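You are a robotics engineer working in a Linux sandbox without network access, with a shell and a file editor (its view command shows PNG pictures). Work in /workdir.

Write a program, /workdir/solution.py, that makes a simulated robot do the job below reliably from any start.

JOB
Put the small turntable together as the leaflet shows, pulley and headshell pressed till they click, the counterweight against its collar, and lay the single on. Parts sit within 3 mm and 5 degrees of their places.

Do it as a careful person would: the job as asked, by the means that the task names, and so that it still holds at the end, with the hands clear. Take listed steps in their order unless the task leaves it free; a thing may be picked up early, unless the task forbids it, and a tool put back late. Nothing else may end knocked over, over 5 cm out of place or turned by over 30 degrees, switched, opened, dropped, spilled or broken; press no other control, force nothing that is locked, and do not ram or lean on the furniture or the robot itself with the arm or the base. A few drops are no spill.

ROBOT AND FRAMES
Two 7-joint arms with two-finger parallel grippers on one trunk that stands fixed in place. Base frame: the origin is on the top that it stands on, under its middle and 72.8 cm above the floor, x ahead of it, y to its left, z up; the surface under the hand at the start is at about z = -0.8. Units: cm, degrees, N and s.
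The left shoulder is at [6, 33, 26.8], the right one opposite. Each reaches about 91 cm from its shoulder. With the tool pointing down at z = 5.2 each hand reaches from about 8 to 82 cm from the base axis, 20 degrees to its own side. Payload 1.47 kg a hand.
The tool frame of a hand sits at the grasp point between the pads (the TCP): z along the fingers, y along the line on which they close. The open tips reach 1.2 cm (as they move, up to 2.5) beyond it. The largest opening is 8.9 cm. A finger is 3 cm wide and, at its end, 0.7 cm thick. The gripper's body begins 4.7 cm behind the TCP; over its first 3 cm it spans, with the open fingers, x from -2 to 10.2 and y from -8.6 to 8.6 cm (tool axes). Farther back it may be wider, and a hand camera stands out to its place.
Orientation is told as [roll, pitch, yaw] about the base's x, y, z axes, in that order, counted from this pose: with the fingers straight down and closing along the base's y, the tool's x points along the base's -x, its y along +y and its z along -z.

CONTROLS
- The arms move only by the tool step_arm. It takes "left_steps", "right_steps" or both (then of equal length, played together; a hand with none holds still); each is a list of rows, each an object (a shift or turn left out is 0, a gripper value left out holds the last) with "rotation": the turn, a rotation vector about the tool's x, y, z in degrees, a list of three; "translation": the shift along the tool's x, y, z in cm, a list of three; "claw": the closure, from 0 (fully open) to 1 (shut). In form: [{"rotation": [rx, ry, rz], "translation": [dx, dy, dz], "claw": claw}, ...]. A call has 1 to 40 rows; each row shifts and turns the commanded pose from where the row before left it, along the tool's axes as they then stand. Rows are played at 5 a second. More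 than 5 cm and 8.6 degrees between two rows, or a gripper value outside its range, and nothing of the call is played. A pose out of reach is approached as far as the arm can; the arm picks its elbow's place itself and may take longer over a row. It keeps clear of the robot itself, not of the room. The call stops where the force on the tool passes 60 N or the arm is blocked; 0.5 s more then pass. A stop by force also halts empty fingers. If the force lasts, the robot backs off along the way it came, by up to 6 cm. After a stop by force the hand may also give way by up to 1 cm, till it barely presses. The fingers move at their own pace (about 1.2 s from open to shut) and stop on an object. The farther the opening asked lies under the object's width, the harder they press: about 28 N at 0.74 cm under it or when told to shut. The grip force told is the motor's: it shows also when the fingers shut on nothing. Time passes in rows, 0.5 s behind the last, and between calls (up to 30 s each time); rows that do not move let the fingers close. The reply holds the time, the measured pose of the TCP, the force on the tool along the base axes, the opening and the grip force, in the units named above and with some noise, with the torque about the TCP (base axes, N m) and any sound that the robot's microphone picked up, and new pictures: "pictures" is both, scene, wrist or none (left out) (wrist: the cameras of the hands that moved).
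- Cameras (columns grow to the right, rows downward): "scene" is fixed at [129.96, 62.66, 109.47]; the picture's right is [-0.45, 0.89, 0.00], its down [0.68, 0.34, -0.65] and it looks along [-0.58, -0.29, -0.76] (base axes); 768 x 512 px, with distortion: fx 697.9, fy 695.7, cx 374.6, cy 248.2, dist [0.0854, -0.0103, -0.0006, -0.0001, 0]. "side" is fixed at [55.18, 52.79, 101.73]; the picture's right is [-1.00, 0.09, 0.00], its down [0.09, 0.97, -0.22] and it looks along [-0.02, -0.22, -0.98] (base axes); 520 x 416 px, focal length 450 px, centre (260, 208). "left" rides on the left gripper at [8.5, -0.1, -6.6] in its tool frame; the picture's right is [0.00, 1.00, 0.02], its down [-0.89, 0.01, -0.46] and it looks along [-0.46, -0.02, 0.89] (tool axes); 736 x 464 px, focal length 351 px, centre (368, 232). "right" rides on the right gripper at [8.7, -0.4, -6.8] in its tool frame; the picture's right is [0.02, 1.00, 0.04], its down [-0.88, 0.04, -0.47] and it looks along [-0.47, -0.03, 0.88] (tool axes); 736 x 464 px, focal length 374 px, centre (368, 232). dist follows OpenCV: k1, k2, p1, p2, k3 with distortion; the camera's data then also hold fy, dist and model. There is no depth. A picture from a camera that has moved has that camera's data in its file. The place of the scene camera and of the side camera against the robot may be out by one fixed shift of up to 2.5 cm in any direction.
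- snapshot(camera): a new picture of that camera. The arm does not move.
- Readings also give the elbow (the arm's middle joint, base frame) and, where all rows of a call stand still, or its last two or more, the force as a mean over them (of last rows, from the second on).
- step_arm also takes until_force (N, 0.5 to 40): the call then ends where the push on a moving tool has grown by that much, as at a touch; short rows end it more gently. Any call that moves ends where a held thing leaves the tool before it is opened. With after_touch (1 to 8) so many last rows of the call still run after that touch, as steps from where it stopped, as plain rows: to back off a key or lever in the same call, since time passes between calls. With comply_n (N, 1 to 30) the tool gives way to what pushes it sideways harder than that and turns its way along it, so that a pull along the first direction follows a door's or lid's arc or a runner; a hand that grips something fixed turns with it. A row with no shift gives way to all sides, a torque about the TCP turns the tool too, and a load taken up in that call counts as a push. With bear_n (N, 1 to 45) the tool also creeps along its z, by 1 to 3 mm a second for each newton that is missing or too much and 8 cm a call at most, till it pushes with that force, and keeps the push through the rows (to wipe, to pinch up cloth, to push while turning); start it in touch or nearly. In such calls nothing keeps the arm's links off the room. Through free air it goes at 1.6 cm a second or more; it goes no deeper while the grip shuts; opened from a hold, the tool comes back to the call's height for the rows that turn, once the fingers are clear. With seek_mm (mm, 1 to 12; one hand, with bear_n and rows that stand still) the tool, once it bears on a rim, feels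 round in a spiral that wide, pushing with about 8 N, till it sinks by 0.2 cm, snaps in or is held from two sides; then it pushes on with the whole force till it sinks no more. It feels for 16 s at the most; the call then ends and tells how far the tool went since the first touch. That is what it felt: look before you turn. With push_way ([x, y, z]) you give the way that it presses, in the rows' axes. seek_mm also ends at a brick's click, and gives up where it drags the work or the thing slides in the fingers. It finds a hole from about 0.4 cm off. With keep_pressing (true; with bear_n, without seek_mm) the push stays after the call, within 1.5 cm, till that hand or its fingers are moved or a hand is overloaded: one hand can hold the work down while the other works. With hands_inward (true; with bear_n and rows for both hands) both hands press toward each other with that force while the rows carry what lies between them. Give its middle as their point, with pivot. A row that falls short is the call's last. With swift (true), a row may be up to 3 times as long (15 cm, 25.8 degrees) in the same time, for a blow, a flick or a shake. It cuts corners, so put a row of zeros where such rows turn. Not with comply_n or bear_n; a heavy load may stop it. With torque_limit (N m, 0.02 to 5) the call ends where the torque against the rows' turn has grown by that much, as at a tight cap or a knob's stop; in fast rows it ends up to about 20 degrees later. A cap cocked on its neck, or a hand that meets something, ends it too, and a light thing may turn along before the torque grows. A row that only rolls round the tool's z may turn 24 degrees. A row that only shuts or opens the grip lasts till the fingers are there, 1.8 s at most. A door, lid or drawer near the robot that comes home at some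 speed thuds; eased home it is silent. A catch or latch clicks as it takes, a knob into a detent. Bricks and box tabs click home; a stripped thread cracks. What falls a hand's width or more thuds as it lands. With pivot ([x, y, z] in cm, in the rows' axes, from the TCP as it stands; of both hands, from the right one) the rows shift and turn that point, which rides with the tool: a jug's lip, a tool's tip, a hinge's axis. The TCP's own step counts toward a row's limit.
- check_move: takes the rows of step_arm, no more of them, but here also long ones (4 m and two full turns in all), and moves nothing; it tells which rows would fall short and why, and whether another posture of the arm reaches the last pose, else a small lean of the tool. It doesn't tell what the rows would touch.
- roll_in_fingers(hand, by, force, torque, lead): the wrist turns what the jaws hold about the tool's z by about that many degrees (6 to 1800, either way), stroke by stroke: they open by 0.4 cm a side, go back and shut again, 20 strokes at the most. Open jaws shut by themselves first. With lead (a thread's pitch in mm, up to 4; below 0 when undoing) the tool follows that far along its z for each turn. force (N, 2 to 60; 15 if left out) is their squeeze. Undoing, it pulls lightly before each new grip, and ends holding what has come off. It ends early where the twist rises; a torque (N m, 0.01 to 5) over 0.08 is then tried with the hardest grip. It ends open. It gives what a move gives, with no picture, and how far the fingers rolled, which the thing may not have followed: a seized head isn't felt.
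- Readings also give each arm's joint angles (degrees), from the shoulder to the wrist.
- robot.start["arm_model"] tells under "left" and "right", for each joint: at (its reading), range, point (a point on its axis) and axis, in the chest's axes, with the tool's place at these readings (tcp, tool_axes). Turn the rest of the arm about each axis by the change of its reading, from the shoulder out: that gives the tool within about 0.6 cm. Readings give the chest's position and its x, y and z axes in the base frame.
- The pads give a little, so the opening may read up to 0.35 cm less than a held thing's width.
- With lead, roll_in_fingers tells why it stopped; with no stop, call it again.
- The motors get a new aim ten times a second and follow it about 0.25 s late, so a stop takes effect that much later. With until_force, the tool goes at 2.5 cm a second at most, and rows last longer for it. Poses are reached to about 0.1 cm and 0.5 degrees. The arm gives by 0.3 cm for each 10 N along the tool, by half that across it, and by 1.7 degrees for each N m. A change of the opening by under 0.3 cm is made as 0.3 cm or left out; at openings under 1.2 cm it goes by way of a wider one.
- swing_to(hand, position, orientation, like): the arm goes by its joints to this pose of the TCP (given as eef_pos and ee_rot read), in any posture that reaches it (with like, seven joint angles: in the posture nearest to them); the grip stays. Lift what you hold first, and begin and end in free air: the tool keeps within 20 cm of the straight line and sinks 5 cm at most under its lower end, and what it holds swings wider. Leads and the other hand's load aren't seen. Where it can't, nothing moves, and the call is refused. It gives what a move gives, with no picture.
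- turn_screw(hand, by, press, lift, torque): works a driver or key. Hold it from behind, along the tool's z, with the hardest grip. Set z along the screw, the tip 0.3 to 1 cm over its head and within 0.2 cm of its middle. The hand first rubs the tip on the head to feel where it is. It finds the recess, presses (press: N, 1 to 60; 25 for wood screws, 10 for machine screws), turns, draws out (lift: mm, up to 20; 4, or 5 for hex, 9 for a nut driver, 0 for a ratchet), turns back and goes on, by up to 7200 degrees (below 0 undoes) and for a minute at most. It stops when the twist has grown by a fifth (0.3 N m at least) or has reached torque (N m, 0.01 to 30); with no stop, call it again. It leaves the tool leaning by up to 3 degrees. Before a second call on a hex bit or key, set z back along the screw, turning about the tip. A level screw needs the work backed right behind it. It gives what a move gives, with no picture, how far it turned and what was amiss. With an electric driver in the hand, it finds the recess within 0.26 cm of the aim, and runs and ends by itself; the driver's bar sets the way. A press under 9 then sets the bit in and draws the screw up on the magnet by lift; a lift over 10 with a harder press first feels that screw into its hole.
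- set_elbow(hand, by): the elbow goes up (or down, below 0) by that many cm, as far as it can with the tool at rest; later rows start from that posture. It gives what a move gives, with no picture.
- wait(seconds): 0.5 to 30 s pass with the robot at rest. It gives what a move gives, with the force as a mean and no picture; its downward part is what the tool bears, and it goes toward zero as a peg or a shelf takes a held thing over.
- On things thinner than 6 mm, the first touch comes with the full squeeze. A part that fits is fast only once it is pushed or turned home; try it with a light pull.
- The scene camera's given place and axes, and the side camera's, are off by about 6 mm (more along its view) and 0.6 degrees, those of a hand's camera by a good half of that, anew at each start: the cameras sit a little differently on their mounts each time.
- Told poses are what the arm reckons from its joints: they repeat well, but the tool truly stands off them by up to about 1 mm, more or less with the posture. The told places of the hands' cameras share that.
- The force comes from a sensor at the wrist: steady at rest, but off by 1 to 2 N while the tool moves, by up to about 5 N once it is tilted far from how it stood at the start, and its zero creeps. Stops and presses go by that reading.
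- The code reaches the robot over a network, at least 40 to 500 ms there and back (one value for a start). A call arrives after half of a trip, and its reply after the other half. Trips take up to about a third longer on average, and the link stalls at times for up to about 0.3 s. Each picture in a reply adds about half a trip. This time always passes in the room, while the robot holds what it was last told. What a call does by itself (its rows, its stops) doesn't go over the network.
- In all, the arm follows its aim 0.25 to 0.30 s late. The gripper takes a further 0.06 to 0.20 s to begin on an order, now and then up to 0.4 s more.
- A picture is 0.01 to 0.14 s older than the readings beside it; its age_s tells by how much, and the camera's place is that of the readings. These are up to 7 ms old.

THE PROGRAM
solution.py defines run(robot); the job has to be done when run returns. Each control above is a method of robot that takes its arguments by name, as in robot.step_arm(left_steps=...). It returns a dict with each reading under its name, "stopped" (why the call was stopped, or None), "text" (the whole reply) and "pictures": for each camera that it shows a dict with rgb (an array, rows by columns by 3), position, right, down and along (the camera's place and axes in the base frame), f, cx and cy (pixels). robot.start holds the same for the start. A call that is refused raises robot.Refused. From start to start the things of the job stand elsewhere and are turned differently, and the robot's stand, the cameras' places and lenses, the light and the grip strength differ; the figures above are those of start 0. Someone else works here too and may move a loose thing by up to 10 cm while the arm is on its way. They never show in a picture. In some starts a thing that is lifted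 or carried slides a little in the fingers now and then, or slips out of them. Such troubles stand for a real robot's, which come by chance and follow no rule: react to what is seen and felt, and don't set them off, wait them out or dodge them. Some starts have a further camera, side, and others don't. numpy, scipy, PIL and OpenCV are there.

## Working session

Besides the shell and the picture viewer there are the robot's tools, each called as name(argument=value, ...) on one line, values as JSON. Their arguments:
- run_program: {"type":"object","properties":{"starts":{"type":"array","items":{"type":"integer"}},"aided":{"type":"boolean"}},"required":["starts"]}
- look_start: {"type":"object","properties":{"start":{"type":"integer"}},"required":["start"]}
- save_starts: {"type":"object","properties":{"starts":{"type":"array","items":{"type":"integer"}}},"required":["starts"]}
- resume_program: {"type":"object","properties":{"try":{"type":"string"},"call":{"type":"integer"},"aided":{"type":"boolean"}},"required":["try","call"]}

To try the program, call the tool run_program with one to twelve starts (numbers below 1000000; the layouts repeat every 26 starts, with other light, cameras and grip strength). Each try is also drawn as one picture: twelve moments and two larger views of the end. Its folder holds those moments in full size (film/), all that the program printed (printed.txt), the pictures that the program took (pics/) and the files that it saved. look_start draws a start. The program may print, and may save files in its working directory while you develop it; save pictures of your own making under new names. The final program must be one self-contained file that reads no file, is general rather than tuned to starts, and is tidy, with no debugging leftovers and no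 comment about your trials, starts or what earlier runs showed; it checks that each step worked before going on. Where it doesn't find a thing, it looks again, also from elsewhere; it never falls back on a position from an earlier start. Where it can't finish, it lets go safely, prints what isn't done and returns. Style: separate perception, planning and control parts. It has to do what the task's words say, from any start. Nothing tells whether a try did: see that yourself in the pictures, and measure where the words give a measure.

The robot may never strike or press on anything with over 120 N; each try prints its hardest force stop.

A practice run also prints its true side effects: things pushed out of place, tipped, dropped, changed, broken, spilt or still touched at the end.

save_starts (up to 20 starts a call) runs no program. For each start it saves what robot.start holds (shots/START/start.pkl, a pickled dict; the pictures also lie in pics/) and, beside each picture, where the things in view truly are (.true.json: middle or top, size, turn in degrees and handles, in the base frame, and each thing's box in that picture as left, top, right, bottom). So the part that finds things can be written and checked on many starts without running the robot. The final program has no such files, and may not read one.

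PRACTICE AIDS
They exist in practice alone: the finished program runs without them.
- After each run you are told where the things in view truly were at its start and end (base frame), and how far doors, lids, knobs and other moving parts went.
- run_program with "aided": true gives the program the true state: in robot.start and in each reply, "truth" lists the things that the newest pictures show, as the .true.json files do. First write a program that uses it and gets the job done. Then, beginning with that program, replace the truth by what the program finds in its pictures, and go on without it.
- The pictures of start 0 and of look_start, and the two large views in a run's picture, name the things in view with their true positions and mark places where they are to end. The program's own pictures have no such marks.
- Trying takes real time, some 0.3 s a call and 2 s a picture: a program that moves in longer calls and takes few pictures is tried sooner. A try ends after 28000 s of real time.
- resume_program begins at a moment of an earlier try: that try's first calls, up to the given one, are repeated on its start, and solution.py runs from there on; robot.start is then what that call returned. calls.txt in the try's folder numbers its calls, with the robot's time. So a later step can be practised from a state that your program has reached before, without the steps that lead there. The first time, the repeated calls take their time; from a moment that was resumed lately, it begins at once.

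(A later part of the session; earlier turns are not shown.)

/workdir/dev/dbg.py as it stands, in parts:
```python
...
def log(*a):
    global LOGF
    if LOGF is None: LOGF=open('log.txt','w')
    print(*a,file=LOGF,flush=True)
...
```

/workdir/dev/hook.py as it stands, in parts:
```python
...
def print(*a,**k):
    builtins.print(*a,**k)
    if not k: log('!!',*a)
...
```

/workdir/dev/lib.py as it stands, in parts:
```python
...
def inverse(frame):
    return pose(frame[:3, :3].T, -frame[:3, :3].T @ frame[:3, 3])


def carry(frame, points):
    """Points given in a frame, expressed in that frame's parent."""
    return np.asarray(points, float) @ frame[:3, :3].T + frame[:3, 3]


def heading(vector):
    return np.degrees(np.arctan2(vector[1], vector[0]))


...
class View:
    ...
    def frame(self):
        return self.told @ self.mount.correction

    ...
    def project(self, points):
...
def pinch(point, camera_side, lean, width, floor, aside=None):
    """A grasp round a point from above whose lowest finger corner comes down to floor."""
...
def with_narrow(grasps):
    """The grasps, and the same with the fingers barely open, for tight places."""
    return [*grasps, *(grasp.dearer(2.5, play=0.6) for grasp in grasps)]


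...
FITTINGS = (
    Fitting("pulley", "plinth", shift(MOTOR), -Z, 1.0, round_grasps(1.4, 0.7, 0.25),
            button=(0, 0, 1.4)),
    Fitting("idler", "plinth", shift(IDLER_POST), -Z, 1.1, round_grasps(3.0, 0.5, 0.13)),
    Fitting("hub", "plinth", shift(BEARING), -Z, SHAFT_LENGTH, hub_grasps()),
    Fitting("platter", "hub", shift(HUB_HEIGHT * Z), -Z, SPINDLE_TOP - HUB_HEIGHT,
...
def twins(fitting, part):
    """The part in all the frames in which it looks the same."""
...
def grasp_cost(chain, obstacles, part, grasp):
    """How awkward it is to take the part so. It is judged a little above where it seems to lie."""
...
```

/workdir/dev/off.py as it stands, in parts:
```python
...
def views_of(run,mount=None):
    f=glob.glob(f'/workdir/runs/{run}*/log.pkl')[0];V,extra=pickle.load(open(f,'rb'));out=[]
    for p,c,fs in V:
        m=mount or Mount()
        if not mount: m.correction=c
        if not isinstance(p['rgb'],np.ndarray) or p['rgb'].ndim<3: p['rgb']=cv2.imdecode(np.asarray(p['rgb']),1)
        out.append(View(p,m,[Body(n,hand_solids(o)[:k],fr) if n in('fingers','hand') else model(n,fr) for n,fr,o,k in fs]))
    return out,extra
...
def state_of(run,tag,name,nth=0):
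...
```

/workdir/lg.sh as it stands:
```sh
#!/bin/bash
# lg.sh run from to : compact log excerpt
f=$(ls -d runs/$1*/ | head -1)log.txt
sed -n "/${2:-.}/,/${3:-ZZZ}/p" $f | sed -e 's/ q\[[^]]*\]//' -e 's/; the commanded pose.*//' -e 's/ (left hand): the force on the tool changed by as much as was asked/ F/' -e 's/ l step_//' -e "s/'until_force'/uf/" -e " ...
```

```bash
cd /workdir && W=190 ./lg.sh 039_start87 "attempt 0 pulley" "attempt 3 pulley" | grep -v "^best_fit\|^wide_fit\|^-- measure\|^sits" | head -120
```

```text
==== -- attempt 0 pulley @26 rss 240
-- take pulley @26
plan_picking: grasp 3 side -87 cost 3.4 (11s)
  #27 59.5 1  p[37.1,29.45,20.92] r[-14.7,-2.1,-109.7] F[0.1,-0.1,0.1] w4.0 
  #28 63.5 16  p[51.39,38.02,10.56] r[-6.0,20.2,147.0] F[-0.4,0.0,-0.1] w4.0 
  #29 64.8 l swing 0  p[51.37,37.99,10.56] r[-6.0,20.2,147.0] F[-0.3,-0.3,0.0] w4.0 
  #30 67.7 10  p[59.06,42.67,4.84] r[-0.1,31.9,92.7] F[-0.3,-0.1,-0.2] w4.0 
track_part: pulley [60.7  33.01  0.16] tilt 0.0 yaw -87.1 ERR [ 0.    0.01 -0.04] (tilt 0 yaw -160.0) 
  #32 69.3 1  p[59.06,42.66,4.87] r[-0.1,31.9,92.7] F[-0.4,-0.1,-0.1] w2.59 
  #33 71.7 4  p[60.55,35.25,5.11] r[-0.1,31.9,92.7] F[-0.4,0.3,-0.1] w2.59 
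track_part: pulley [60.7  32.98  0.15] tilt 0.0 yaw -87.1 ERR [ 0.   -0.02 -0.05] (tilt 0 yaw -160.0) 
  #35 73.8 1  p[60.59,35.13,5.13] r[-0.1,31.9,92.7] F[-0.2,0.1,-0.3] w2.59 
  #36 76.5 10 {uf: 7} p[60.66,33.55,2.59] r[-0.1,31.9,92.7] F[-0.4,-0.1,-0.2] w2.59 
  #37 78.0 1  p[60.65,33.57,2.59] r[-0.1,31.9,92.7] F[-0.3,-0.2,-0.1] w1.41 
  #38 79.3 3  p[60.65,33.57,2.59] r[-0.1,31.9,92.7] F[-0.1,-0.2,0.0] w1.41 
  ~ pulley [60.7, 33.0, 0.2] -> [60.7, 33.0, 4.2] -160.0 0
  #39 81.4 7  p[60.68,33.6,6.61] r[-0.1,31.9,92.7] F[0.0,0.0,-0.5] w1.41 
-- offer pulley @39
  ~ pulley [60.7, 33.0, 4.2] -> [59.8, 25.5, 1.1] -130.0 180
  #40 85.0 24  p[60.25,22.64,20.57] r[-0.2,31.8,155.2] F[-0.3,0.2,0.1] w0.0 heard: thud | stopped in row 13 (left hand): the held thing left the tool
!! pulley: it slipped out of the fingers
==== -- attempt 1 pulley @40 rss 240
  #41 86.3 3  p[60.26,22.61,20.59] r[-0.2,31.7,155.1] F[-0.4,-0.1,-0.4] w0.0 
  #42 89.0 l wait 0 {'seconds': 2} p[60.26,22.61,20.59] r[-0.2,31.7,155.1] F[-0.5,-0.3,-0.3] w0.0 
  #44 91.6 8  p[63.72,17.74,19.0] r[-0.2,-10.1,139.9] F[0.3,0.3,0.1] w0.0 
  #45 93.7 1  p[63.72,17.85,18.96] r[-0.2,-10.1,139.9] F[0.5,-0.1,0.2] w8.83 
  #47 96.6 9  p[59.53,18.8,19.34] r[-5.6,10.9,-171.7] F[0.3,0.0,-0.1] w8.83 
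  #48 97.8 l swing 0  p[59.55,18.82,19.43] r[-5.6,10.9,-171.9] F[0.1,0.0,-0.4] w8.83 
  #50 100.6 9  p[64.74,26.15,19.01] r[0.3,-9.9,-120.1] F[0.1,-0.1,0.1] w8.83 
find_small_part: pulley pulley [59.78 25.58  1.08] tilt 0.0 yaw 0.0 ERR [-0.02  0.08 -0.02] (tilt 180 yaw -130.0) 
-- take pulley @51
plan_picking: grasp 0 side -15 cost 2.6 (4s)
  #52 108.5 1  p[64.75,26.15,19.01] r[0.1,-10.2,-120.2] F[0.0,0.2,-0.2] w4.03 
  #53 111.6 12  p[53.96,25.95,10.22] r[0.0,0.0,165.5] F[0.3,0.4,0.1] w4.03 
track_part: pulley [59.8  25.59  1.06] tilt 0.0 yaw -14.5 ERR [-0.    0.09 -0.04] (tilt 180 yaw -130.0) 
  #55 113.3 1  p[53.91,25.97,10.23] r[0.0,0.0,165.5] F[0.1,0.0,-0.3] w2.64 
  #56 114.8 4  p[59.84,25.65,6.1] r[0.0,-0.1,165.6] F[0.0,0.1,-0.1] w2.64 
track_part: pulley [59.75 25.56  1.07] tilt 0.0 yaw -14.5 ERR [-0.05  0.06 -0.03] (tilt 180 yaw -130.0) 
  #58 116.1 1  p[59.77,25.63,6.1] r[0.0,0.0,165.5] F[0.0,0.2,0.1] w2.64 
  #59 117.2 1  p[59.76,25.5,6.17] r[0.0,0.0,165.5] F[0.4,0.0,-0.1] w2.64 
  #60 118.2 1  p[59.69,25.6,6.08] r[0.0,0.0,165.5] F[0.2,0.3,0.1] w2.64 
  #61 119.2 1  p[59.74,25.57,6.09] r[0.0,0.0,165.5] F[0.2,0.0,-0.1] w2.64 
  #62 122.0 10 {uf: 7} p[59.79,25.58,3.1] r[0.0,0.0,165.5] F[0.1,0.2,0.1] w2.64 
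  #63 123.5 1  p[59.8,25.58,3.11] r[0.0,0.0,165.5] F[0.0,0.1,0.2] w1.31 
  #64 124.8 3  p[59.8,25.58,3.11] r[0.0,0.0,165.5] F[0.1,0.2,0.2] w1.31 
  ~ pulley [59.8, 25.6, 1.1] -> [59.7, 25.5, 5.1] -130.0 180
  #65 126.9 7  p[59.79,25.5,7.14] r[0.0,0.0,165.5] F[0.1,0.1,-0.4] w1.31 
-- offer pulley @65
  ~ pulley [59.7, 25.5, 5.1] -> [58.2, 10.9, 13.8] -89.0 180
  #66 129.6 9  p[58.19,10.95,15.83] r[-0.1,0.2,-154.0] F[0.0,0.2,-0.2] w1.31 
measure_load: pulley [58.11 10.91 13.81] tilt 0.2 yaw 26.0 ERR [-0.09  0.01  0.01] (tilt 180 yaw -89.0) | held [-0.09  0.    2.02] [-0. -0. -1.] 
  ~ pulley [58.2, 10.9, 13.8] -> [62.9, 14.5, 8.7] -89.0 180
  #68 131.7 4  p[62.94,14.56,10.68] r[-0.1,0.2,-153.5] F[-0.2,0.3,-0.1] w1.31 
measure_load: pulley [62.87 14.55  8.65] tilt 0.2 yaw 26.5 ERR [-0.03 -0.05 -0.05] (tilt 180 yaw -89.0) | held [-0.07 -0.02  2.03] [-0.  0. -1.] 
  ~ pulley [62.9, 14.6, 8.7] -> [62.8, 14.5, 7.9] -89.0 180
  #70 133.7 2  p[62.86,14.5,9.96] r[-0.1,0.1,-153.5] F[0.0,-0.1,-0.2] w1.31 
  #71 134.6 1  p[62.97,14.57,9.98] r[-0.1,0.1,-154.0] F[-0.3,0.0,-0.1] w1.31 
  #72 135.5 1  p[62.85,14.49,10.08] r[-0.1,0.1,-153.5] F[0.0,0.4,-0.1] w1.31 
  #73 136.4 1  p[62.86,14.5,10.07] r[-0.1,0.1,-153.5] F[0.0,0.2,0.1] w1.31 
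  #74 137.4 1  p[62.9,14.68,9.91] r[-0.1,-0.3,-153.9] F[0.5,0.7,-0.1] w1.31 
-- push_home pulley @74
  #75 138.7 3  p[62.85,14.59,9.96] r[-0.1,-0.1,-153.8] F[0.3,0.1,-0.1] w1.31 
to_go: 1.26 
  #76 140.9 17 {uf: 4} p[62.91,14.56,9.71] r[-0.1,-0.1,-153.8] F[0.1,0.3,0.5] w1.31 stopped in row 8 F
to_go: 1.01 
  ~ pulley [62.9, 14.5, 7.7] -> [63.2, 14.5, 7.7] -90.0 180
  #77 158.2 5 {'bear_n': 8,'seek_mm': 3} p[63.23,14.56,9.71] r[0.1,0.2,-154.5] F[0.0,1.9,6.6] w1.31 the left tool went since the first touch: [0.25, 0.01, 0.0]
to_go: 1.01 
  #78 159.9 14 {uf: 4} p[63.15,14.49,9.71] r[0.3,0.0,-154.0] F[0.1,0.5,0.2] w1.31 stopped in row 4 F
to_go: 1.01 
  ~ pulley [63.1, 14.5, 7.7] -> [63.6, 14.9, 6.7] -89.0 180
  #79 172.3 5 {'bear_n': 8,'seek_mm': 3} p[63.64,14.91,8.65] r[-0.2,0.0,-153.9] F[0.4,0.7,0.6] w1.31 the left tool went since the first touch: [0.46, 0.46, -1.06] | stopped in row 5 (left ha
to_go: -0.05 
  #80 173.6 3 {uf: 4} p[63.67,14.88,8.64] r[-0.2,0.0,-153.9] F[0.2,0.5,2.3] w1.31 
  ~ pulley [63.6, 14.9, 6.7] -> [62.8, 14.5, 8.7] -89.0 180
  #82 176.1 7  p[62.85,14.52,10.66] r[-0.2,0.0,-153.9] F[0.1,0.5,-0.3] w1.31 
!! pulley: it did not go on
==== -- attempt 2 pulley @82 rss 240
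  #83 178.8 l wait 0 {'seconds': 2} p[62.87,14.52,10.67] r[-0.2,0.0,-153.9] F[0.3,0.2,-0.5] w1.31 
-- offer pulley @84
  ~ pulley [62.8, 14.5, 8.7] -> [58.1, 10.9, 13.8] -89.0 180
  #85 180.7 4  p[58.13,10.91,15.8] r[-0.2,0.0,-153.9] F[-0.2,0.3,-0.4] w1.31 
measure_load: pulley [58.06 10.9  13.77] tilt 0.2 yaw 26.1 ERR [-0.04 -0.   -0.03] (tilt 180 yaw -89.0) | held [-0.07 -0.02  2.03] [-0.  0. -1.] 
  ~ pulley [58.1, 10.9, 13.8] -> [62.9, 14.6, 8.7] -89.0 179
  #87 183.0 4  p[62.92,14.61,10.72] r[0.2,0.0,-153.8] F[0.3,0.3,-0.2] w1.31 
measure_load: pulley [62.84 14.56  8.69] tilt 0.2 yaw 26.2 ERR [-0.06 -0.04 -0.01] (tilt 180 yaw -89.0) | held [-0.1   0.    2.03] [-0. -0. -1.] 
  ~ pulley [62.9, 14.6, 8.7] -> [62.8, 14.5, 8.0] -89.0 180
  #89 184.9 2  p[62.87,14.58,9.95] r[0.1,-0.1,-153.8] F[0.3,0.2,-0.1] w1.31 
-- push_home pulley @89
  #90 186.2 3  p[62.89,14.57,10.0] r[0.2,0.0,-153.8] F[0.3,0.2,-0.2] w1.31 
to_go: 1.30 
  ~ pulley [62.9, 14.5, 8.0] -> [62.9, 14.5, 7.7] -86.0 180
  #91 188.3 17 {uf: 4} p[62.93,14.58,9.75] r[0.2,-0.1,-153.8] F[0.1,0.1,0.6] w1.28 stopped in row 7 F
to_go: 1.05 
  ~ pulley [62.9, 14.5, 7.7] -> [63.3, 14.6, 7.7] -87.0 180
  #92 205.6 5 {'bear_n': 8,'seek_mm': 3} p[63.3,14.6,9.77] r[0.0,0.2,-154.3] F[-0.7,2.3,7.9] w1.28 the left tool went since the first touch: [0.29, 0.07, -0.01]
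to_go: 1.07 
  #93 207.3 15 {uf: 4} p[63.19,14.49,9.76] r[0.4,0.2,-153.6] F[-0.2,0.6,0.5] w1.28 stopped in row 5 F
to_go: 1.06 
  ~ pulley [63.2, 14.5, 7.7] -> [63.7, 14.7, 6.7] -86.0 180
  #94 214.4 5 {'bear_n': 8,'seek_mm': 3} p[63.71,14.7,8.69] r[0.1,0.7,-153.7] F[-0.1,0.3,1.0] w1.28 the left tool went since the first touch: [0.48, 0.25, -1.05] | stopped in row 5 (left han
to_go: -0.01 
  #95 215.9 4 {uf: 4} p[63.76,14.7,8.69] r[0.2,0.7,-153.7] F[0.5,0.2,2.3] w1.28 
  ~ pulley [63.8, 14.7, 6.7] -> [62.8, 14.5, 8.7] -86.0 179
  #97 218.6 7  p[62.85,14.53,10.73] r[-0.2,0.1,-153.5] F[0.2,0.4,-0.4] w1.28 
!! pulley: it did not go on
==== -- attempt 3 pulley @97 rss 240
```

```bash
cd /workdir && grep "snap" runs/039_start87/log.txt | sed -n 10,26p | tr '\n' ' '; cat > /tmp/a.py <<'E'
exec(open('/workdir/dev/off.py').read())
V,ST=views_of('039_start87')
def crop(v,p,s=28):
    u=np.rint(v.project(np.array(p,float))).astype(int)
    im=np.pad(v.rgb,((s,s),(s,s),(0,0)))[u[1]:u[1]+2*s,u[0]:u[0]+2*s]
    return cv2.resize(im,(224,224),interpolation=cv2.INTER_CUBIC)
import re
idx={int(a):int(b) for a,b in re.findall(r'#(\d+) snap left v(\d+)',open('/workdir/runs/039_start87/log.txt').read())}
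ims=[crop(V[idx[n]],(60.7,33,.7)) for n in(31,34)]+[crop(V[idx[n]],(59.8,25.55,1.6)) for n in(46,49,51,54,57)]
ims.append(crop(V[idx[67]],(58.1,10.9,14.3)))
cv2.imwrite('/tmp/v.png',np.vstack([np.hstack(ims[:4]),np.hstack(ims[4:])])[...,::-1])
E
python3 /tmp/a.py; sed -n 1,212p src/20*.py
```

```text
  #22 snap left v11   #24 snap left v12   #26 snap right v13   #31 snap left v14   #34 snap left v15   #43 snap right v16   #46 snap left v17   #49 snap left v18   #51 snap left v19   #54 snap left v20   #57 snap left v21   #67 snap left v22   #69 snap left v23   #81 snap left v24   #84 snap right v25   #86 snap left v26   #88 snap left v27 # ======================================================================================
# Perception: pictures, and fitting the models' edges to them
# ======================================================================================


class Mount:
    """What is learnt of a camera: the error of its told place, and the hues it gives the deck."""

    def __init__(self):
        self.correction, self.deck = np.eye(4), None


class View:
    """One picture with its camera, and the fingers that stand in it."""

    def __init__(self, picture, mount, fingers=()):
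        self.rgb = np.ascontiguousarray(picture["rgb"][..., :3], np.uint8)
        self.smooth = cv2.GaussianBlur(self.rgb.astype(np.float32), (0, 0), 0.7)
        axes = np.column_stack([picture[key] for key in ("right", "down", "along")])
        self.told = pose(Rotation.from_matrix(axes).as_matrix(), picture["position"])
        self.focal = np.array([picture["f"], picture.get("fy", picture["f"])])
        self.centre = np.array([picture["cx"], picture["cy"]]) - 0.5
        self.distortion = picture.get("dist")
        self.size = np.array(self.rgb.shape[1::-1])
        self.mount, self.fingers = mount, list(fingers)
        self.maps = None

    @property
    def frame(self):
        return self.told @ self.mount.correction

    @property
    def eye(self):
        return self.frame[:3, 3]

    def project(self, points):
        local = carry(inverse(self.frame), points)
        flat = np.clip(local[..., :2] / np.maximum(local[..., 2:], 1e-3), -3, 3)
        if self.distortion is not None:
            k1, k2, p1, p2, k3 = self.distortion
            x, y = flat[..., :1], flat[..., 1:]
            r2 = np.minimum(x * x + y * y, 1.5)
            flat = flat * (1 + r2 * (k1 + r2 * (k2 + r2 * k3)) + 2 * (p1 * y + p2 * x))
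            flat = flat + r2 * np.array([p2, p1])
        return flat * self.focal + self.centre

    def rays(self, pixels):
        """The directions in which a hand's camera sees pixels."""
        flat = (pixels - self.centre) / self.focal
        return unit(flat @ self.frame[:3, :2].T + self.frame[:3, 2])

    def shows(self, pixels, border=3):
        return np.all((pixels >= border) & (pixels <= self.size - 1 - border), axis=-1)

    def scale(self, point):
        """Pixels per cm at a point."""
        return self.focal[0] / np.linalg.norm(point - self.eye)


def sample(image, pixels):
    """The image's values at a two-dimensional array of pixel positions."""
    return cv2.remap(image, pixels.astype(np.float32), None, cv2.INTER_LINEAR,
                     borderMode=cv2.BORDER_REPLICATE)


def cast(eye, rays, bodies):
    """For unit rays from the eye: the distance to the first solid met, and its paint."""
    depth, paint = np.full(len(rays), np.inf), np.full(len(rays), "", "U8")
    axis = unit(rays.sum(0))
    spread = np.arccos(np.clip((rays @ axis).min(initial=1), -1, 1))
    for body in bodies:
        for solid in body.solids:
            frame = body.frame @ solid.frame
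            offset = frame[:3, 3] - eye
            away = np.sqrt(offset @ offset)
            if away > solid.reach:
                if offset @ axis < away * np.cos(min(spread + np.arcsin(solid.reach / away), 3)):
                    continue
            hit = solid.entry(-offset @ frame[:3, :3], rays @ frame[:3, :3])
            nearer = hit < depth
            depth[nearer], paint[nearer] = hit[nearer], solid.paint
    return depth, paint


def visible_edges(body, eye, others=()):
    """The body's edge points that can show from the eye, with normals and weights."""
    pieces, others = [], apart_from(body, others)
    for solid in body.solids:
        if solid.traced:
            frame = body.frame @ solid.frame
            points, normals, weights = solid.outline(carry(inverse(frame), eye))
            pieces.append((carry(frame, points), normals @ frame[:3, :3].T, weights,
                           np.full(len(points), solid.paint, "U8"),
                           np.full((len(points), 1), 0.02 + 0.45 * solid.bevel)))
    points, normals, weights, paints, nudges = map(np.concatenate, zip(*pieces))
    away = np.linalg.norm(points - eye, axis=1)
    rays = unit(points + nudges * normals - eye)
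    depth, behind = cast(eye, rays, [body, *others])
    keep = (depth > away - 0.12) & ~((paints == "black") & (behind == "black"))
    for side in (-0.12, 0.12) if others else ():
        keep &= cast(eye, unit(points + side * normals - eye), others)[0] > away - 0.5
    return points[keep], normals[keep], weights[keep]


@dataclass
class EdgeMatch:
    """Model edge points of one view and how far off (px) the picture's edges lie."""

    points: np.ndarray
    slopes: np.ndarray
    weights: np.ndarray
    offsets: np.ndarray
    clarity: np.ndarray


def match_edges(view, edges, reach):
    """Looks along each edge point's normal, within reach (px), for the picture's edge."""
    points, normals, weights = edges
    inside = view.shows(view.project(points))
    points, normals, weights = points[inside], normals[inside], weights[inside]
    if len(points) < 4:
        return None
    pixels = view.project(points)
    jacobian = np.stack([view.project(points + 0.01 * axis) - pixels for axis in (X, Y, Z)], 2)
    along = unit(np.einsum("nij,nj->ni", jacobian, np.cross(normals, points - view.eye)))
    across = along[:, ::-1] * (1, -1)
    steps = np.arange(-reach - 1.5, reach + 1.51, 0.5)
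    line = pixels[:, None] + steps[:, None] * across[:, None]
    left, middle, right = (sample(view.smooth, line + s * along[:, None]) for s in (-1, 0, 1))
    profile = (left + middle + right) / 3
    strength = np.linalg.norm(profile[:, 2:] - profile[:, :-2], axis=2)
    sideways = np.linalg.norm(right - left, axis=2)[:, 2:-2] / 2
    before, here, after = strength[:, :-2], strength[:, 1:-1], strength[:, 2:]
    clear = np.maximum(here - 1.5 * sideways - 2.0, 0)
    clear = clear / (clear + 6) * ((here >= before) & (here > after))
    rows = np.arange(len(points))
    best = rows, np.argmax(clear * np.exp(-0.7 * (steps[2:-2] / reach) ** 2), axis=1)
    bend = np.minimum(before[best] - 2 * here[best] + after[best], -1e-6)
    offsets = steps[2:-2][best[1]] + np.clip(0.25 * (before[best] - after[best]) / bend, -0.3, 0.3)
    slopes = np.einsum("ni,nij->nj", across, jacobian) / 0.01
    return EdgeMatch(points, slopes, weights, offsets, clear[best])


def twist_rows(match, frame):
    """How the edge offsets answer to a shift (cm) and turn (degrees) in a frame's axes."""
    moments = np.radians(np.cross(match.points - frame[:3, 3], match.slopes))
    return np.c_[match.slopes @ frame[:3, :3], moments @ frame[:3, :3]]


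def twisted(twist):
    return pose(rotation_of(twist[3:]), twist[:3])


def robust_step(rows, offsets, weights, freedom, so_far, tolerance):
    """The least-squares step that discounts outliers; freedom is each unknown's spread."""
    stiffness = 1 / np.maximum(freedom, 1e-4) ** 2
    step = np.zeros(rows.shape[1])
    for width in (3, 2, 1, 1):
        trust = weights / (1 + ((offsets - rows @ step) / (width * tolerance)) ** 2) ** 2
        weighted = rows.T * (trust / (4 * tolerance ** 2))
        step = np.linalg.solve(weighted @ rows + np.diag(stiffness),
                               weighted @ offsets - stiffness * so_far)
    return step


FREE = (1, 1, 1, 15, 15, 15)
LEVEL = (1, 1, 1, 0, 0, 15)
RESTING = (1, 1, 0.03, 0, 0, 15)
SLIDING = (1.5, 1.5, 0, 0, 0, 7)
SURE, LIKELY = 0.6, 0.42
NEAR, FAR = (5, 3, 2, 1.5), (20, 14, 9, 5, 3, 2, 1.5)


def nudged(body, twist):
    return body.at(body.pivot @ twisted(twist) @ inverse(body.pivot) @ body.frame)


def fit(body, views, freedom, others=(), reaches=NEAR):
    """Moves the body till its edges lie on the pictures'.

    Freedom tells how far it may shift along and turn about the axes of its pivot.
    """
    first, twist = body, np.zeros(6)
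    for reach in reaches:
        matches = [match_edges(view, visible_edges(body, view.eye, [*others, *view.fingers]), reach)
                   for view in views]
        matches = [match for match in matches if match]
        if not matches:
            break
        moved = first.pivot @ shift(twist[:3])
        twist += robust_step(np.concatenate([twist_rows(m, moved) for m in matches]),
                             np.concatenate([m.offsets for m in matches]),
                             np.concatenate([m.weights * m.clarity for m in matches]),
                             np.array(freedom, float), twist, reach / 3)
        body = nudged(first, twist)
    if body.is_round:
        return body.at(pose((aligning(first.up, body.up) @ first.frame)[:3, :3], body.position))
    return body


def edge_support(body, views, others=(), tolerance=1.0):
    """The share of the body's visible edges that the pictures confirm."""
    found = total = 0.0
    for view in views:
        match = match_edges(view, visible_edges(body, view.eye, [*others, *view.fingers]), 2)
        if match:
            close = np.exp(-0.5 * (match.offsets / tolerance) ** 2)
            found += match.weights @ (np.minimum(match.clarity / 0.4, 1) * close)
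            total += match.weights.sum()
    return found / (total + 3)
```

View /tmp/v.png

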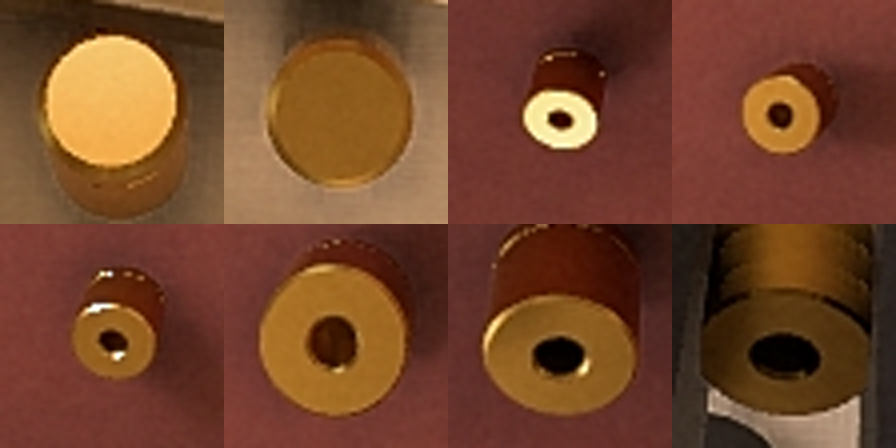

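```bash
cd /workdir && W=150 ./lg.sh 039_start85 "push_home headshell" "attempt 2 adaptor" | grep -v "^best_fit\|^wide_fit\|^-- measure\|^sits\|~ \(idler\|hub\|platter\|tone\|counter\|single\|pulley\|head\)" | head -100; echo; W=150 ./lg.sh 039_start86 "push_home headshell" "let_go" | grep -v "^best_fit\|^wide_fit\|^-- measure\|^sits\|~ \(idler\|hub\|platter\|tone\|counter\|single\|pulley\|head\|adap\)\| r step_ 1 "
```

```text
-- push_home headshell @226
  #227 403.3 3  p[47.18,24.8,11.0] r[0.4,14.1,88.5] F[0.7,-0.1,-0.1] w1.6 
reckoned_rise: 0.03 
  #228 404.2 1  p[47.18,24.8,11.0] r[0.4,14.1,88.5] F[0.8,-0.1,-0.1] w1.6 
to_go: 1.06 
  #229 408.1 15 {uf: 4} p[47.16,23.9,10.99] r[0.4,14.1,88.5] F[0.7,0.8,0.0] w1.6 stopped in row 15 F
to_go: 0.16 
  #230 409.0 1  p[47.18,23.87,11.02] r[0.4,14.0,88.6] F[-0.5,4.5,0.6] w1.6 
  #231 410.1 2  p[47.16,23.89,11.11] r[0.4,14.0,88.5] F[0.8,0.8,-0.3] w1.6 
  #232 426.1 r step_ 1  p[48.84,-8.36,34.67] r[37.8,40.3,-49.3] F[-0.1,0.6,-0.7] w0.0 
  #233 428.6 r step_ 9  p[52.05,-0.91,32.13] r[9.7,21.4,-102.4] F[0.1,0.6,0.3] w0.0 
  #234 430.1 r swing 0  p[51.92,-0.87,32.12] r[9.7,21.5,-102.3] F[0.0,0.8,0.2] w0.0 
  #235 433.6 r step_ 14  p[55.5,7.63,13.05] r[-14.4,-3.7,-149.4] F[0.0,0.2,0.5] w0.0 
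  #236 434.9 r swing 0  p[55.54,7.53,13.07] r[-14.5,-3.9,-149.3] F[0.2,0.0,0.5] w0.0 
  #237 436.2 r step_ 3  p[55.51,7.55,13.05] r[-14.5,-3.9,-149.3] F[0.1,0.3,0.5] w0.0 
  #238 441.1 r step_ 22 {uf: 4} p[54.31,8.8,6.73] r[-14.5,-3.9,-149.3] F[-0.2,0.3,1.7] w0.0 stopped in row 20 (right hand): the force on the tool chan
  #239 442.0 r step_ 1  p[54.34,8.81,6.72] r[-14.6,-3.6,-149.3] F[-0.8,-0.2,4.7] w0.0 
  #240 442.9 r step_ 1  p[54.34,8.81,6.72] r[-14.6,-3.5,-149.3] F[-3.7,-2.6,9.8] w0.0 
  #241 443.9 r step_ 1  p[54.34,8.8,6.71] r[-14.6,-3.3,-149.3] F[-3.5,-2.5,12.0] w0.0 
  #242 444.8 r step_ 1  p[54.32,8.79,6.7] r[-14.7,-2.9,-149.3] F[-2.1,-0.9,14.6] w0.0 
  #243 445.7 r step_ 1  p[54.32,8.79,6.7] r[-14.7,-2.8,-149.3] F[-5.0,-2.9,19.6] w0.0 
  #244 446.7 r step_ 1  p[54.31,8.78,6.69] r[-14.7,-2.4,-149.3] F[-3.6,-2.8,22.2] w0.0 
  #245 447.6 r step_ 1  p[54.3,8.77,6.68] r[-14.7,-2.1,-149.3] F[-3.1,-2.4,24.6] w0.0 
  #246 448.5 r step_ 1  p[54.29,8.77,6.67] r[-14.8,-1.7,-149.3] F[-2.3,-1.4,27.6] w0.0 
  #247 449.4 r step_ 1  p[54.28,8.77,6.66] r[-14.8,-1.6,-149.3] F[-5.2,-4.1,32.6] w0.0 
  #248 450.4 r step_ 1  p[54.27,8.76,6.65] r[-14.9,-1.2,-149.3] F[-3.1,-2.0,33.4] w0.0 
  #249 451.3 r step_ 1  p[54.26,8.75,6.64] r[-14.9,-0.8,-149.3] F[-0.5,0.0,34.3] w0.0 
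  #250 452.3 r step_ 1  p[54.26,8.75,6.64] r[-14.9,-0.7,-149.3] F[-0.8,0.0,34.3] w0.0 
  #251 453.2 r step_ 1  p[54.26,8.75,6.64] r[-14.9,-0.7,-149.3] F[-2.0,-0.8,35.9] w0.0 
to_go: 0.15 
  #252 454.1 1  p[47.19,23.86,11.19] r[0.4,13.9,88.6] F[0.6,5.0,-0.1] w1.6 
  #253 455.1 1  p[47.22,23.83,11.15] r[0.4,13.8,88.8] F[0.2,10.1,0.6] w1.6 
  #254 456.0 1  p[47.16,23.75,11.21] r[0.3,13.6,88.9] F[0.9,12.6,0.5] w1.6 
  ~ plinth [56.4, 17.2, 4.9] -> [56.5, 16.9, 4.9] 179.0 0
  #255 456.9 1  p[47.2,23.51,11.2] r[0.3,13.6,89.0] F[0.5,13.1,1.0] w1.6 
  #256 457.9 1  p[47.17,23.33,11.25] r[0.4,13.4,89.0] F[0.5,15.8,0.7] w1.6 heard: snap
  #257 459.4 4  p[47.14,23.35,11.29] r[0.4,13.3,88.8] F[0.9,0.4,-1.1] w1.6 
  #258 461.9 r step_ 9  p[55.47,7.5,13.06] r[-14.5,-3.8,-149.7] F[-0.1,0.1,0.5] w0.0 
  #259 466.7 r step_ 20  p[48.73,-8.37,34.65] r[37.8,40.4,-49.3] F[-0.2,0.7,-0.5] w0.0 
  #260 468.1 r swing 0  p[48.78,-8.33,34.65] r[37.7,40.4,-49.4] F[-0.2,0.7,-0.6] w0.0 
  #261 470.2 r step_ 1  p[48.78,-8.35,34.65] r[37.7,40.4,-49.4] F[-0.3,0.5,-0.6] w8.88 
-- let_go headshell @261
  #262 471.3 1  p[47.18,23.36,11.32] r[0.4,13.4,88.8] F[0.7,-0.2,-0.2] w2.59 
  #263 473.5 7  p[47.17,24.3,15.3] r[0.4,13.5,88.8] F[1.1,-0.2,-0.2] w2.59 
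==== -- attempt 0 adaptor @264 rss 235
-- take adaptor @264
plan_picking: grasp 2 side 21 cost 2.7 (10s)
  #265 485.3 1  p[47.18,24.29,15.23] r[0.4,13.5,88.8] F[1.0,-0.2,-0.3] w4.88 
  #266 489.9 19  p[75.63,35.57,7.41] r[13.1,18.2,-159.3] F[0.9,-0.1,-0.2] w4.88 
!! adaptor: it is not where it was
==== -- attempt 1 adaptor @267 rss 235
  #268 493.0 l wait 0 {'seconds': 2} p[75.62,35.56,7.43] r[13.1,18.2,-159.3] F[0.9,-0.1,-0.2] w4.88 
  #270 496.3 10  p[77.36,33.95,19.64] r[-20.5,11.9,139.7] F[0.9,-0.2,-0.2] w4.88 
  #271 497.6 l swing 0  p[77.4,34.01,19.62] r[-20.5,11.8,139.9] F[0.9,-0.1,-0.3] w4.88 
  #272 499.1 1  p[77.39,33.99,19.54] r[-20.4,12.0,139.8] F[0.8,-0.2,-0.3] w8.88 
  #274 502.0 9  p[76.92,35.44,19.54] r[0.1,24.9,-169.8] F[0.9,-0.2,-0.3] w8.88 
  #276 505.1 9  p[77.08,39.71,19.63] r[25.1,6.7,-120.7] F[0.8,-0.2,-0.2] w8.88 
-- take adaptor @277
plan_picking: None 
!! adaptor: there is no way to grasp it
==== -- attempt 2 adaptor @277 rss 235

-- push_home headshell @239
  #240 391.5 3  p[46.68,16.05,11.72] r[-0.4,30.4,97.8] F[0.2,0.4,0.2] w1.59 
reckoned_rise: 0.13 
  #241 392.3 1  p[46.7,16.08,11.81] r[-0.4,30.4,97.8] F[0.0,0.6,-0.1] w1.59 
to_go: 1.14 
  #242 395.9 15 {uf: 4} p[46.87,15.04,11.83] r[-0.4,30.3,97.8] F[-0.4,1.7,-0.1] w1.59 stopped in row 15 F
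to_go: 0.09 
  #243 396.7 1  p[46.87,15.01,11.82] r[-0.4,30.1,98.0] F[-0.6,4.7,-0.1] w1.59 
  #244 397.5 1  p[46.87,15.04,11.82] r[-0.4,30.3,97.8] F[0.0,1.9,0.0] w1.59 
  #246 407.7 r step_ 6  p[49.96,-12.74,32.26] r[34.8,27.3,-79.3] F[0.3,-1.3,-1.6] w0.0 
  #247 409.0 r swing 0  p[49.94,-12.73,32.16] r[34.7,27.3,-79.3] F[0.2,-1.2,-1.7] w0.0 
  #248 410.6 r step_ 5  p[51.35,-10.31,29.11] r[29.7,20.7,-102.7] F[0.3,-1.2,-1.4] w0.0 
  #249 411.9 r swing 0  p[51.31,-10.35,29.1] r[29.5,21.0,-102.7] F[0.2,-1.1,-1.1] w0.0 
  #250 415.9 r step_ 17  p[58.36,1.5,13.56] r[7.7,-12.9,149.3] F[-0.2,-0.4,-0.3] w0.0 
  #251 417.2 r step_ 3  p[58.38,1.49,13.59] r[7.7,-12.9,149.2] F[-0.2,-0.3,-0.2] w0.0 
  #252 421.7 r step_ 22 {uf: 4} p[56.75,1.48,7.38] r[7.7,-12.9,149.2] F[-0.5,-0.4,0.2] w0.0 stopped in row 20 (right hand): the force on the tool chan
to_go: 0.09 
  #264 431.3 1  p[46.88,14.99,11.84] r[-0.4,30.1,98.1] F[-1.1,5.9,0.3] w1.59 
  #265 432.1 1  p[46.9,14.99,11.84] r[-0.3,29.9,98.2] F[-2.4,9.9,1.0] w1.59 
  #266 432.9 1  p[46.9,14.97,11.84] r[-0.2,29.8,98.3] F[-3.5,13.7,2.0] w1.59 
  #267 433.7 1  p[46.95,14.7,11.9] r[-0.2,29.7,98.5] F[-3.6,14.7,1.2] w1.59 
  #268 434.6 1  p[47.0,14.49,11.9] r[-0.3,29.7,98.5] F[-3.8,15.4,2.0] w1.59 
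  #269 435.4 1  p[46.99,14.37,11.95] r[-0.3,29.6,98.6] F[-4.1,18.3,2.3] w1.59 heard: snap
  #270 437.0 5  p[46.98,14.39,11.96] r[-0.6,29.6,98.4] F[-0.1,0.5,-0.7] w1.59 
  #271 439.4 r step_ 9  p[58.42,1.56,13.62] r[7.6,-13.0,148.9] F[0.0,-0.3,-0.3] w0.0 
  #272 444.1 r step_ 20  p[49.91,-12.74,32.14] r[34.8,27.6,-79.4] F[0.4,-1.3,-1.9] w0.0 
  #273 445.4 r swing 0  p[49.95,-12.77,32.24] r[34.7,27.5,-79.5] F[0.5,-1.3,-1.7] w0.0 
  #274 447.2 r step_ 6  p[48.01,-15.93,36.43] r[42.7,35.7,-46.8] F[0.6,-1.5,-2.4] w0.0 
  #275 448.6 r swing 0  p[48.07,-15.92,36.33] r[42.2,35.9,-47.1] F[0.4,-1.2,-2.3] w0.0 
-- let_go headshell @277
```

```bash
cd /workdir && cat src/40*.py src/42*.py; sed -n 160,191p src/10*.py
```

```text
# ======================================================================================
# Planning: postures, clearances, routes and grasps
# ======================================================================================


def tool_pose(position, camera_side, lean=0.0):
    """The tool pointing down, its camera toward a heading and its wrist leaning that way."""
    return shift(position) @ turn(Z, camera_side) @ turn(Y, lean) @ turn(X, 180)


class Chain:
    """One arm's kinematics. Postures keep the elbow up: the third joint stays at zero."""

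    ELBOW_UP, ALL = [0, 1, 3, 4, 5, 6], list(range(7))
    LINK_RADIUS = 7.0
    # How far the arm may lean back and turn outward or inward; beyond that the room is not seen.
    BACKWARD_LEAN, OUTWARD_TURN, INWARD_TURN = 38.0, 55.0, 110.0

    def __init__(self, start, hand):
        arm = start["arm_model"][hand]
        chest = pose(np.transpose(start["chest axes"]), start["chest position"])
        self.readings, self.limits = np.array(arm["at"]), np.array(arm["range"])
        self.points = carry(chest, arm["point"])
        self.axes = unit(np.array(arm["axis"]) @ chest[:3, :3].T)
        self.tool = chest @ pose(np.transpose(arm["tool_axes"]), arm["tcp"])
        self.shoulder = self.points[0]

    def forward(self, joints):
        """The tool's pose, and each joint's point and axis."""
        rotation, offset, points, axes = np.eye(3), np.zeros(3), [], []
        for point, axis, angle in zip(self.points, self.axes, joints - self.readings):
            points.append(rotation @ point + offset)
            axes.append(rotation @ axis)
            rotation = rotation @ rotation_of(axis * angle)
            offset = points[-1] - rotation @ point
        return pose(rotation, offset) @ self.tool, np.array(points), np.array(axes)

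    def links(self, joints):
        """The two ends of each link from the elbow to the hand."""
        tool, points, _ = self.forward(joints)
        corners = [points[3], points[5], points[6], carry(tool, -17 * Z)]
        return list(zip(corners, corners[1:]))

    def body(self, joints):
        return Body("arm", tuple(Rod(a, unit(b - a), (-3, np.linalg.norm(b - a) + 3), self.LINK_RADIUS,
                                     "white") for a, b in self.links(joints)))

    def solve(self, goal, seed, moving=ELBOW_UP):
        """Joints that reach the goal, continued from the seed; None if there are none."""
        joints = np.array(seed, float)
        for _ in range(25):
            tool, points, axes = self.forward(joints)
            twist = cv2.Rodrigues(goal[:3, :3] @ tool[:3, :3].T)[0].ravel()
            error = np.concatenate([goal[:3, 3] - tool[:3, 3], 20 * twist])
            if error @ error < 0.002:
                return joints
            jacobian = np.hstack([np.cross(axes, tool[:3, 3] - points), 20 * axes])[moving]
            step = np.degrees(jacobian @ np.linalg.solve(jacobian.T @ jacobian + np.eye(6), error))
            joints[moving] += step * min(1, 35 / np.abs(step).max())
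        return None

    def posture(self, goal):
        """The usual posture for a pose, with the wrist bent the usual way; None if out of reach."""
        azimuth = heading(goal[:3, 3] - 20 * goal[:3, 2] - self.shoulder) * self.axes[0, 2]
        for forearm in (0, 80, -80):
            seed = np.array([azimuth, 10, 0, 100, forearm, 70, 0])
            tool, _, axes = self.forward(seed)
            side = aligning(goal[:3, 2], tool[:3, 2])[:3, :3] @ goal[:3, 0]
            seed[6] = heading(side @ tool[:3, :3]) * (axes[6] @ tool[:3, 2])
            joints = self.solve(goal, seed)
            if joints is not None:
                joints = wrapped(joints)
                if self.strain(joints) < np.inf and abs(joints[6]) < self.limits[6, 1] - 7:
                    return joints
        return None

    def strain(self, joints):
        """Grows near joint limits and singular postures; infinite where they are too near."""
        room = np.minimum(joints - self.limits[:, 0], self.limits[:, 1] - joints)
        inward = joints[0] + joints[2]
        room[0] = min(self.OUTWARD_TURN + inward, self.INWARD_TURN - inward)
        room[1] = self.BACKWARD_LEAN + joints[1] * max(toward(joints[0])[0], 0.6)
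        elbow, wrist = joints[3], joints[5]
        if room.min() < 2 or elbow < 30 or wrist < 8:
            return np.inf
        shortfalls = np.r_[1 - room / (20, 20, 20, 15, 50, 40, 35), 2 - elbow / 28, 1.3 - wrist / 27]
        return 2 * (np.maximum(shortfalls, 0) ** 2).sum()

    def trace(self, poses, joints):
        """The worst strain on the way through the poses, from the given joints on."""
        worst = 0.0
        for goal in poses:
            joints = self.solve(goal, joints)
            worst = np.inf if joints is None else max(worst, self.strain(joints))
            if worst == np.inf:
                break
        return worst

    def steady_stretch(self, poses, joints):
        """How many poses the arm passes, moving all joints as it likes, till its elbow sways."""
        limit = max(22, abs(joints[2]) + 10)
        for count, goal in enumerate(poses, 1):
            joints = self.solve(goal, joints, self.ALL)
            if joints is None or abs(joints[2]) > limit:
                return count
        return len(poses)


def hand_skin(opening):
    return skin(hand_solids(round(opening, 1)))


class Obstacles:
    """The solids that the hand and its load have to keep off."""

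    def __init__(self, bodies):
        placed = [(solid, body.frame @ solid.frame) for body in bodies for solid in body.solids
                  if not isinstance(solid, Spot)]
        self.solids = [(solid, inverse(frame)) for solid, frame in placed]
        self.centres = np.array([frame[:3, 3] for _, frame in placed])
        self.extents = np.array([np.abs(frame[:3, :3]) @ solid.half for solid, frame in placed])

    def gaps(self, points, enough):
        """The distance from the points to each solid, cut off at enough."""
        low, high = points.min(0) - enough, points.max(0) + enough
        near = np.all((self.centres + self.extents > low) & (self.centres - self.extents < high), 1)
        gaps = np.full(len(self.solids), float(enough))
        for index in np.flatnonzero(near):
            solid, unframe = self.solids[index]
            gaps[index] = min(enough, solid.distance(carry(unframe, points)).min())
        return gaps

    def crowding(self, points, poses):
        """Grows as points that ride through the poses come near things; infinite if they touch."""
        gaps = np.min([self.gaps(carry(frame, points), 0.8) for frame in poses], axis=0)
        return np.inf if gaps.min() < 0.03 else 3 * ((1 - gaps / 0.8) ** 2).sum()


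def spaced(corners, pace, spin):
    """Poses along the corners that speed up and slow down, at most pace and spin apart."""
    lengths = [max(np.divide(separation(a, b), (pace, spin))) + 1e-9
               for a, b in zip(corners, corners[1:])]
    marks = np.r_[0, np.cumsum(lengths)]
    speeds = np.array([1 / 3])
    while speeds.sum() < marks[-1]:
        ramp = np.arange(1, len(speeds) + 2) / 3
        speeds = np.minimum(1, np.minimum(ramp, ramp[::-1]))
    places = np.interp(np.cumsum(speeds) / speeds.sum() * marks[-1], marks, range(len(corners)))
    legs = np.minimum(places.astype(int), len(corners) - 2)
    return [between(corners[leg], corners[leg + 1], at - leg) for leg, at in zip(legs, places)]


def sweeps(chain, start, goal):
    """Ways between two poses: straight with a short or long turn, and along the joints' arcs."""
    x, y, z, w = Rotation.from_matrix((goal @ inverse(start))[:3, :3]).as_quat()
    short = wrapped(2 * heading((w, z)))
    tilted = turn(Z, -short, goal[:3, 3]) @ goal
    for angle in (short, short - 360 * np.sign(short)):
        distance, tilt = separation(start, tilted)
        shares = np.linspace(0, 1, 2 + int(max(distance / 2.5, (abs(angle) + tilt) / 10)))
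        for early in (0, 1, -1):
            poses = []
            for share in shares:
                lead = early * min(share, 1 - share)
                frame = turn(Z, (share + lead) * angle) @ between(start, tilted, share - lead)
                poses.append(pose(frame[:3, :3], between(start, goal, share)[:3, 3]))
            yield poses
    ends = [chain.posture(frame) for frame in (start, goal)]
    if all(joints is not None for joints in ends):
        count = 3 + int(np.abs(ends[0] - ends[1]).max() / 3)
        yield [start, *(chain.forward(j)[0] for j in np.linspace(*ends, count)[1:-1]), goal]


def plan_leg(chain, joints, start, goal, riders, obstacles, margin=3.0):
    """Corner poses of a way to the goal, raised till the riding points clear everything."""
    needed = np.min([obstacles.gaps(carry(end, riders), margin) for end in (start, goal)], 0) - 0.1
    best, best_cost = None, np.inf
    for sweep in sweeps(chain, start, goal):
        lowest = min(start[2, 3], goal[2, 3])
        for height in lowest + np.array([0, 2, 4, 7, 10, 14, 19, 25]):
            poses = [shift(max(height - frame[2, 3], 0) * Z) @ frame for frame in sweep]
            if all((obstacles.gaps(carry(f, riders), margin) >= needed).all() for f in poses):
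                onward = poses if height > start[2, 3] + 1 else poses[1:]
                strain = chain.trace([*onward, goal], joints)
                if strain + len(poses) / 10 < best_cost:
                    best, best_cost = [*poses, goal], strain + len(poses) / 10
                if strain < 1.5:
                    return best
    if best is None and margin > 1:
        return plan_leg(chain, joints, start, goal, riders, obstacles, margin / 2)
    return best


def plan_route(chain, joints, start, goal, riders, obstacles):
    """A direct way to the goal or, failing that, one by a pose above and beside either end."""
    route = plan_leg(chain, joints, start, goal, riders, obstacles)
    for offset, end in product(((-12, 0, 10), (0, 12, 10), (12, 0, 10)), (goal, start)):
        via = shift(offset) @ end
        posture = None if route else chain.posture(via)
        if posture is not None and obstacles.gaps(carry(via, riders), 2).min() == 2:
            first = plan_leg(chain, joints, start, via, riders, obstacles)
            second = first and plan_leg(chain, posture, via, goal, riders, obstacles)
            route = second and first + second
    return route


def cheapest(options, further_cost):
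    """The best option of (cost, option) pairs, or None, and its cost with the further one added."""
    best, best_cost = None, np.inf
    for cost, option in sorted(options, key=lambda pair: pair[0]):
        if cost > best_cost - 0.1:
            break
        cost += further_cost(option)
        if cost < best_cost:
            best, best_cost = option, cost
    return best, best_cost


def aimed(camera, tool, target, distance, raised=8):
    """The tool shifted till its camera sees the target, some degrees over the picture's middle."""
    return shift(target - carry(tool @ camera @ turn(X, raised), distance * Z)) @ tool


def pose_cost(chain, obstacles, poses, opening):
    """How awkward it is for the hand to pass through the poses."""
    crowding = obstacles.crowding(hand_skin(opening), poses)
    joints = chain.posture(poses[0]) if crowding < np.inf else None
    if joints is None:
        return np.inf
    return crowding + chain.trace(poses, joints) + (joints[6] / 200) ** 2


def plan_viewpoint(chain, camera, obstacles, target, distance, side, lean):
    """A tool pose that looks at the target, as near to the wished side and lean as is easy."""
    outward = np.cross(target - chain.shoulder, Z)
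    options = [((swing / 45) ** 2 + (tilt / 30) ** 2,
                aimed(camera, turn(outward, tilt) @ tool_pose(ORIGIN, side + swing, lean),
                      target, distance))
               for swing, tilt in product(range(-180, 180, 30), range(-30, 61, 15))]
    return cheapest(options, lambda tool: 3 * pose_cost(chain, obstacles, [tool], MAX_OPENING))[0]


def plan_close_look(chain, camera, obstacles, riders, tool, part):
    """A pose, turned like the tool, from which the camera looks past the fingers at the part."""

    def effort(goal):
        joints = chain.posture(goal)
        if joints is None or obstacles.gaps(carry(goal, riders), 2).min() < 2:
            return np.inf
        return chain.strain(joints)

    distance = 15 + min(part.extent, 6)
    options = [(farther / 5 + (19 - raised) / 10,
                aimed(camera, tool, part.middle, distance + farther, raised))
               for farther, raised in product((0, 3, 6, 10), (19, 10, 0))]
    options += [(4 + height / 5, shift(height * Z) @ tool) for height in (5, 8, 12)]
    return cheapest(options, effort)[0]


def plan_lookout(chain, camera, joints, obstacles, eye, target):
    """A tool pose whose camera watches the target from a point, at any roll."""
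    facing = shift(eye) @ aligning(Z, target - eye)

    def effort(tool):
        cost = pose_cost(chain, obstacles, [tool], MAX_OPENING)
        return cost if cost == np.inf else cost + np.abs(chain.posture(tool) - joints).sum() / 200

    return cheapest([(0, facing @ turn(Z, roll) @ turn(X, -8) @ inverse(camera))
                     for roll in range(0, 360, 15)], effort)[0]



    def distance(self, points):
        local = carry(inverse(self.frame), points)
        return np.min([s.distance(carry(s.unframe, local)) for s in self.solids], axis=0)


def apart_from(body, bodies):
    return [other for other in bodies if other.name != body.name]


def joined(bodies):
    """The bodies as one, with the first one's name and frame."""
    base = inverse(bodies[0].frame)
    solids = tuple(solid.moved(base @ body.frame) for body in bodies for solid in body.solids)
    return Body(bodies[0].name, solids, bodies[0].frame)


@lru_cache(maxsize=None)
def skin(solids):
    """Points spread over the surface of solids."""
    patches = []
    for solid in solids:
        spacing = np.clip(solid.reach / 5, 0.4, 1.3)
        counts = np.ceil(2 * solid.half / spacing).astype(int) + 1
        grid = np.array(list(product(*(np.linspace(-1, 1, n) for n in counts))))
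        grid = grid[np.abs(grid).max(1) == 1]
        if isinstance(solid, Rod):
            grid[:, :2] = unit(grid[:, :2]) * np.abs(grid[:, :2]).max(1, keepdims=True)
        patches.append(carry(solid.frame, grid * solid.half))
    return np.concatenate(patches)
```

```bash
cd /workdir && cat > /tmp/a.py <<'E'
exec(open('/workdir/dev/off.py').read())
a=state_of('039_start85','take','adaptor',1)
S=a.S;f=[f for f in FITTINGS if f.name=='adaptor'][0];P=S['adaptor']
print(P.middle,P.up,S['board'].position,carry(inverse(S['board'].frame),P.position))
for lean in(-22,-32,-45,-58):
  for floor in(0.2,1.0):
    g=with_narrow([pinch(.7*Z,0,lean,3.7,floor)])[1]
    print(lean,floor,[(round(heading((t.frame@g.tool)[:3,0])),round(c,1)) for t in twins(f,P) for c in [grasp_cost(a.chain,a.obst('adaptor'),t,g)] if c<1e9])
E
python3 /tmp/a.py
```

```text
[85.46 38.31 -0.42] [-0. -0.  1.] [57.76 21.54 -0.2 ] [27.53 17.05 -0.92]
-22 0.2 []
-22 1.0 [(3, np.float64(4.3)), (18, np.float64(4.4)), (33, np.float64(5.0)), (-27, np.float64(3.4)), (-12, np.float64(4.2))]
-32 0.2 []
-32 1.0 [(3, np.float64(5.3)), (18, np.float64(4.9)), (33, np.float64(4.4)), (48, np.float64(4.6)), (-42, np.float64(0.6)), (-27, np.float64(2.5)), (-12, np.float64(4.7))]
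-45 0.2 [(-42, np.float64(6.8))]
-45 1.0 [(18, np.float64(6.4)), (33, np.float64(4.9)), (48, np.float64(4.6)), (-42, np.float64(0.2)), (-27, np.float64(2.3)), (-12, np.float64(6.0))]
-58 0.2 [(-42, np.float64(5.2))]
-58 1.0 [(18, np.float64(6.1)), (33, np.float64(4.9)), (48, np.float64(4.8)), (-57, np.float64(1.9)), (-42, np.float64(0.3)), (-27, np.float64(1.2)), (-12, np.float64(5.6))]
```

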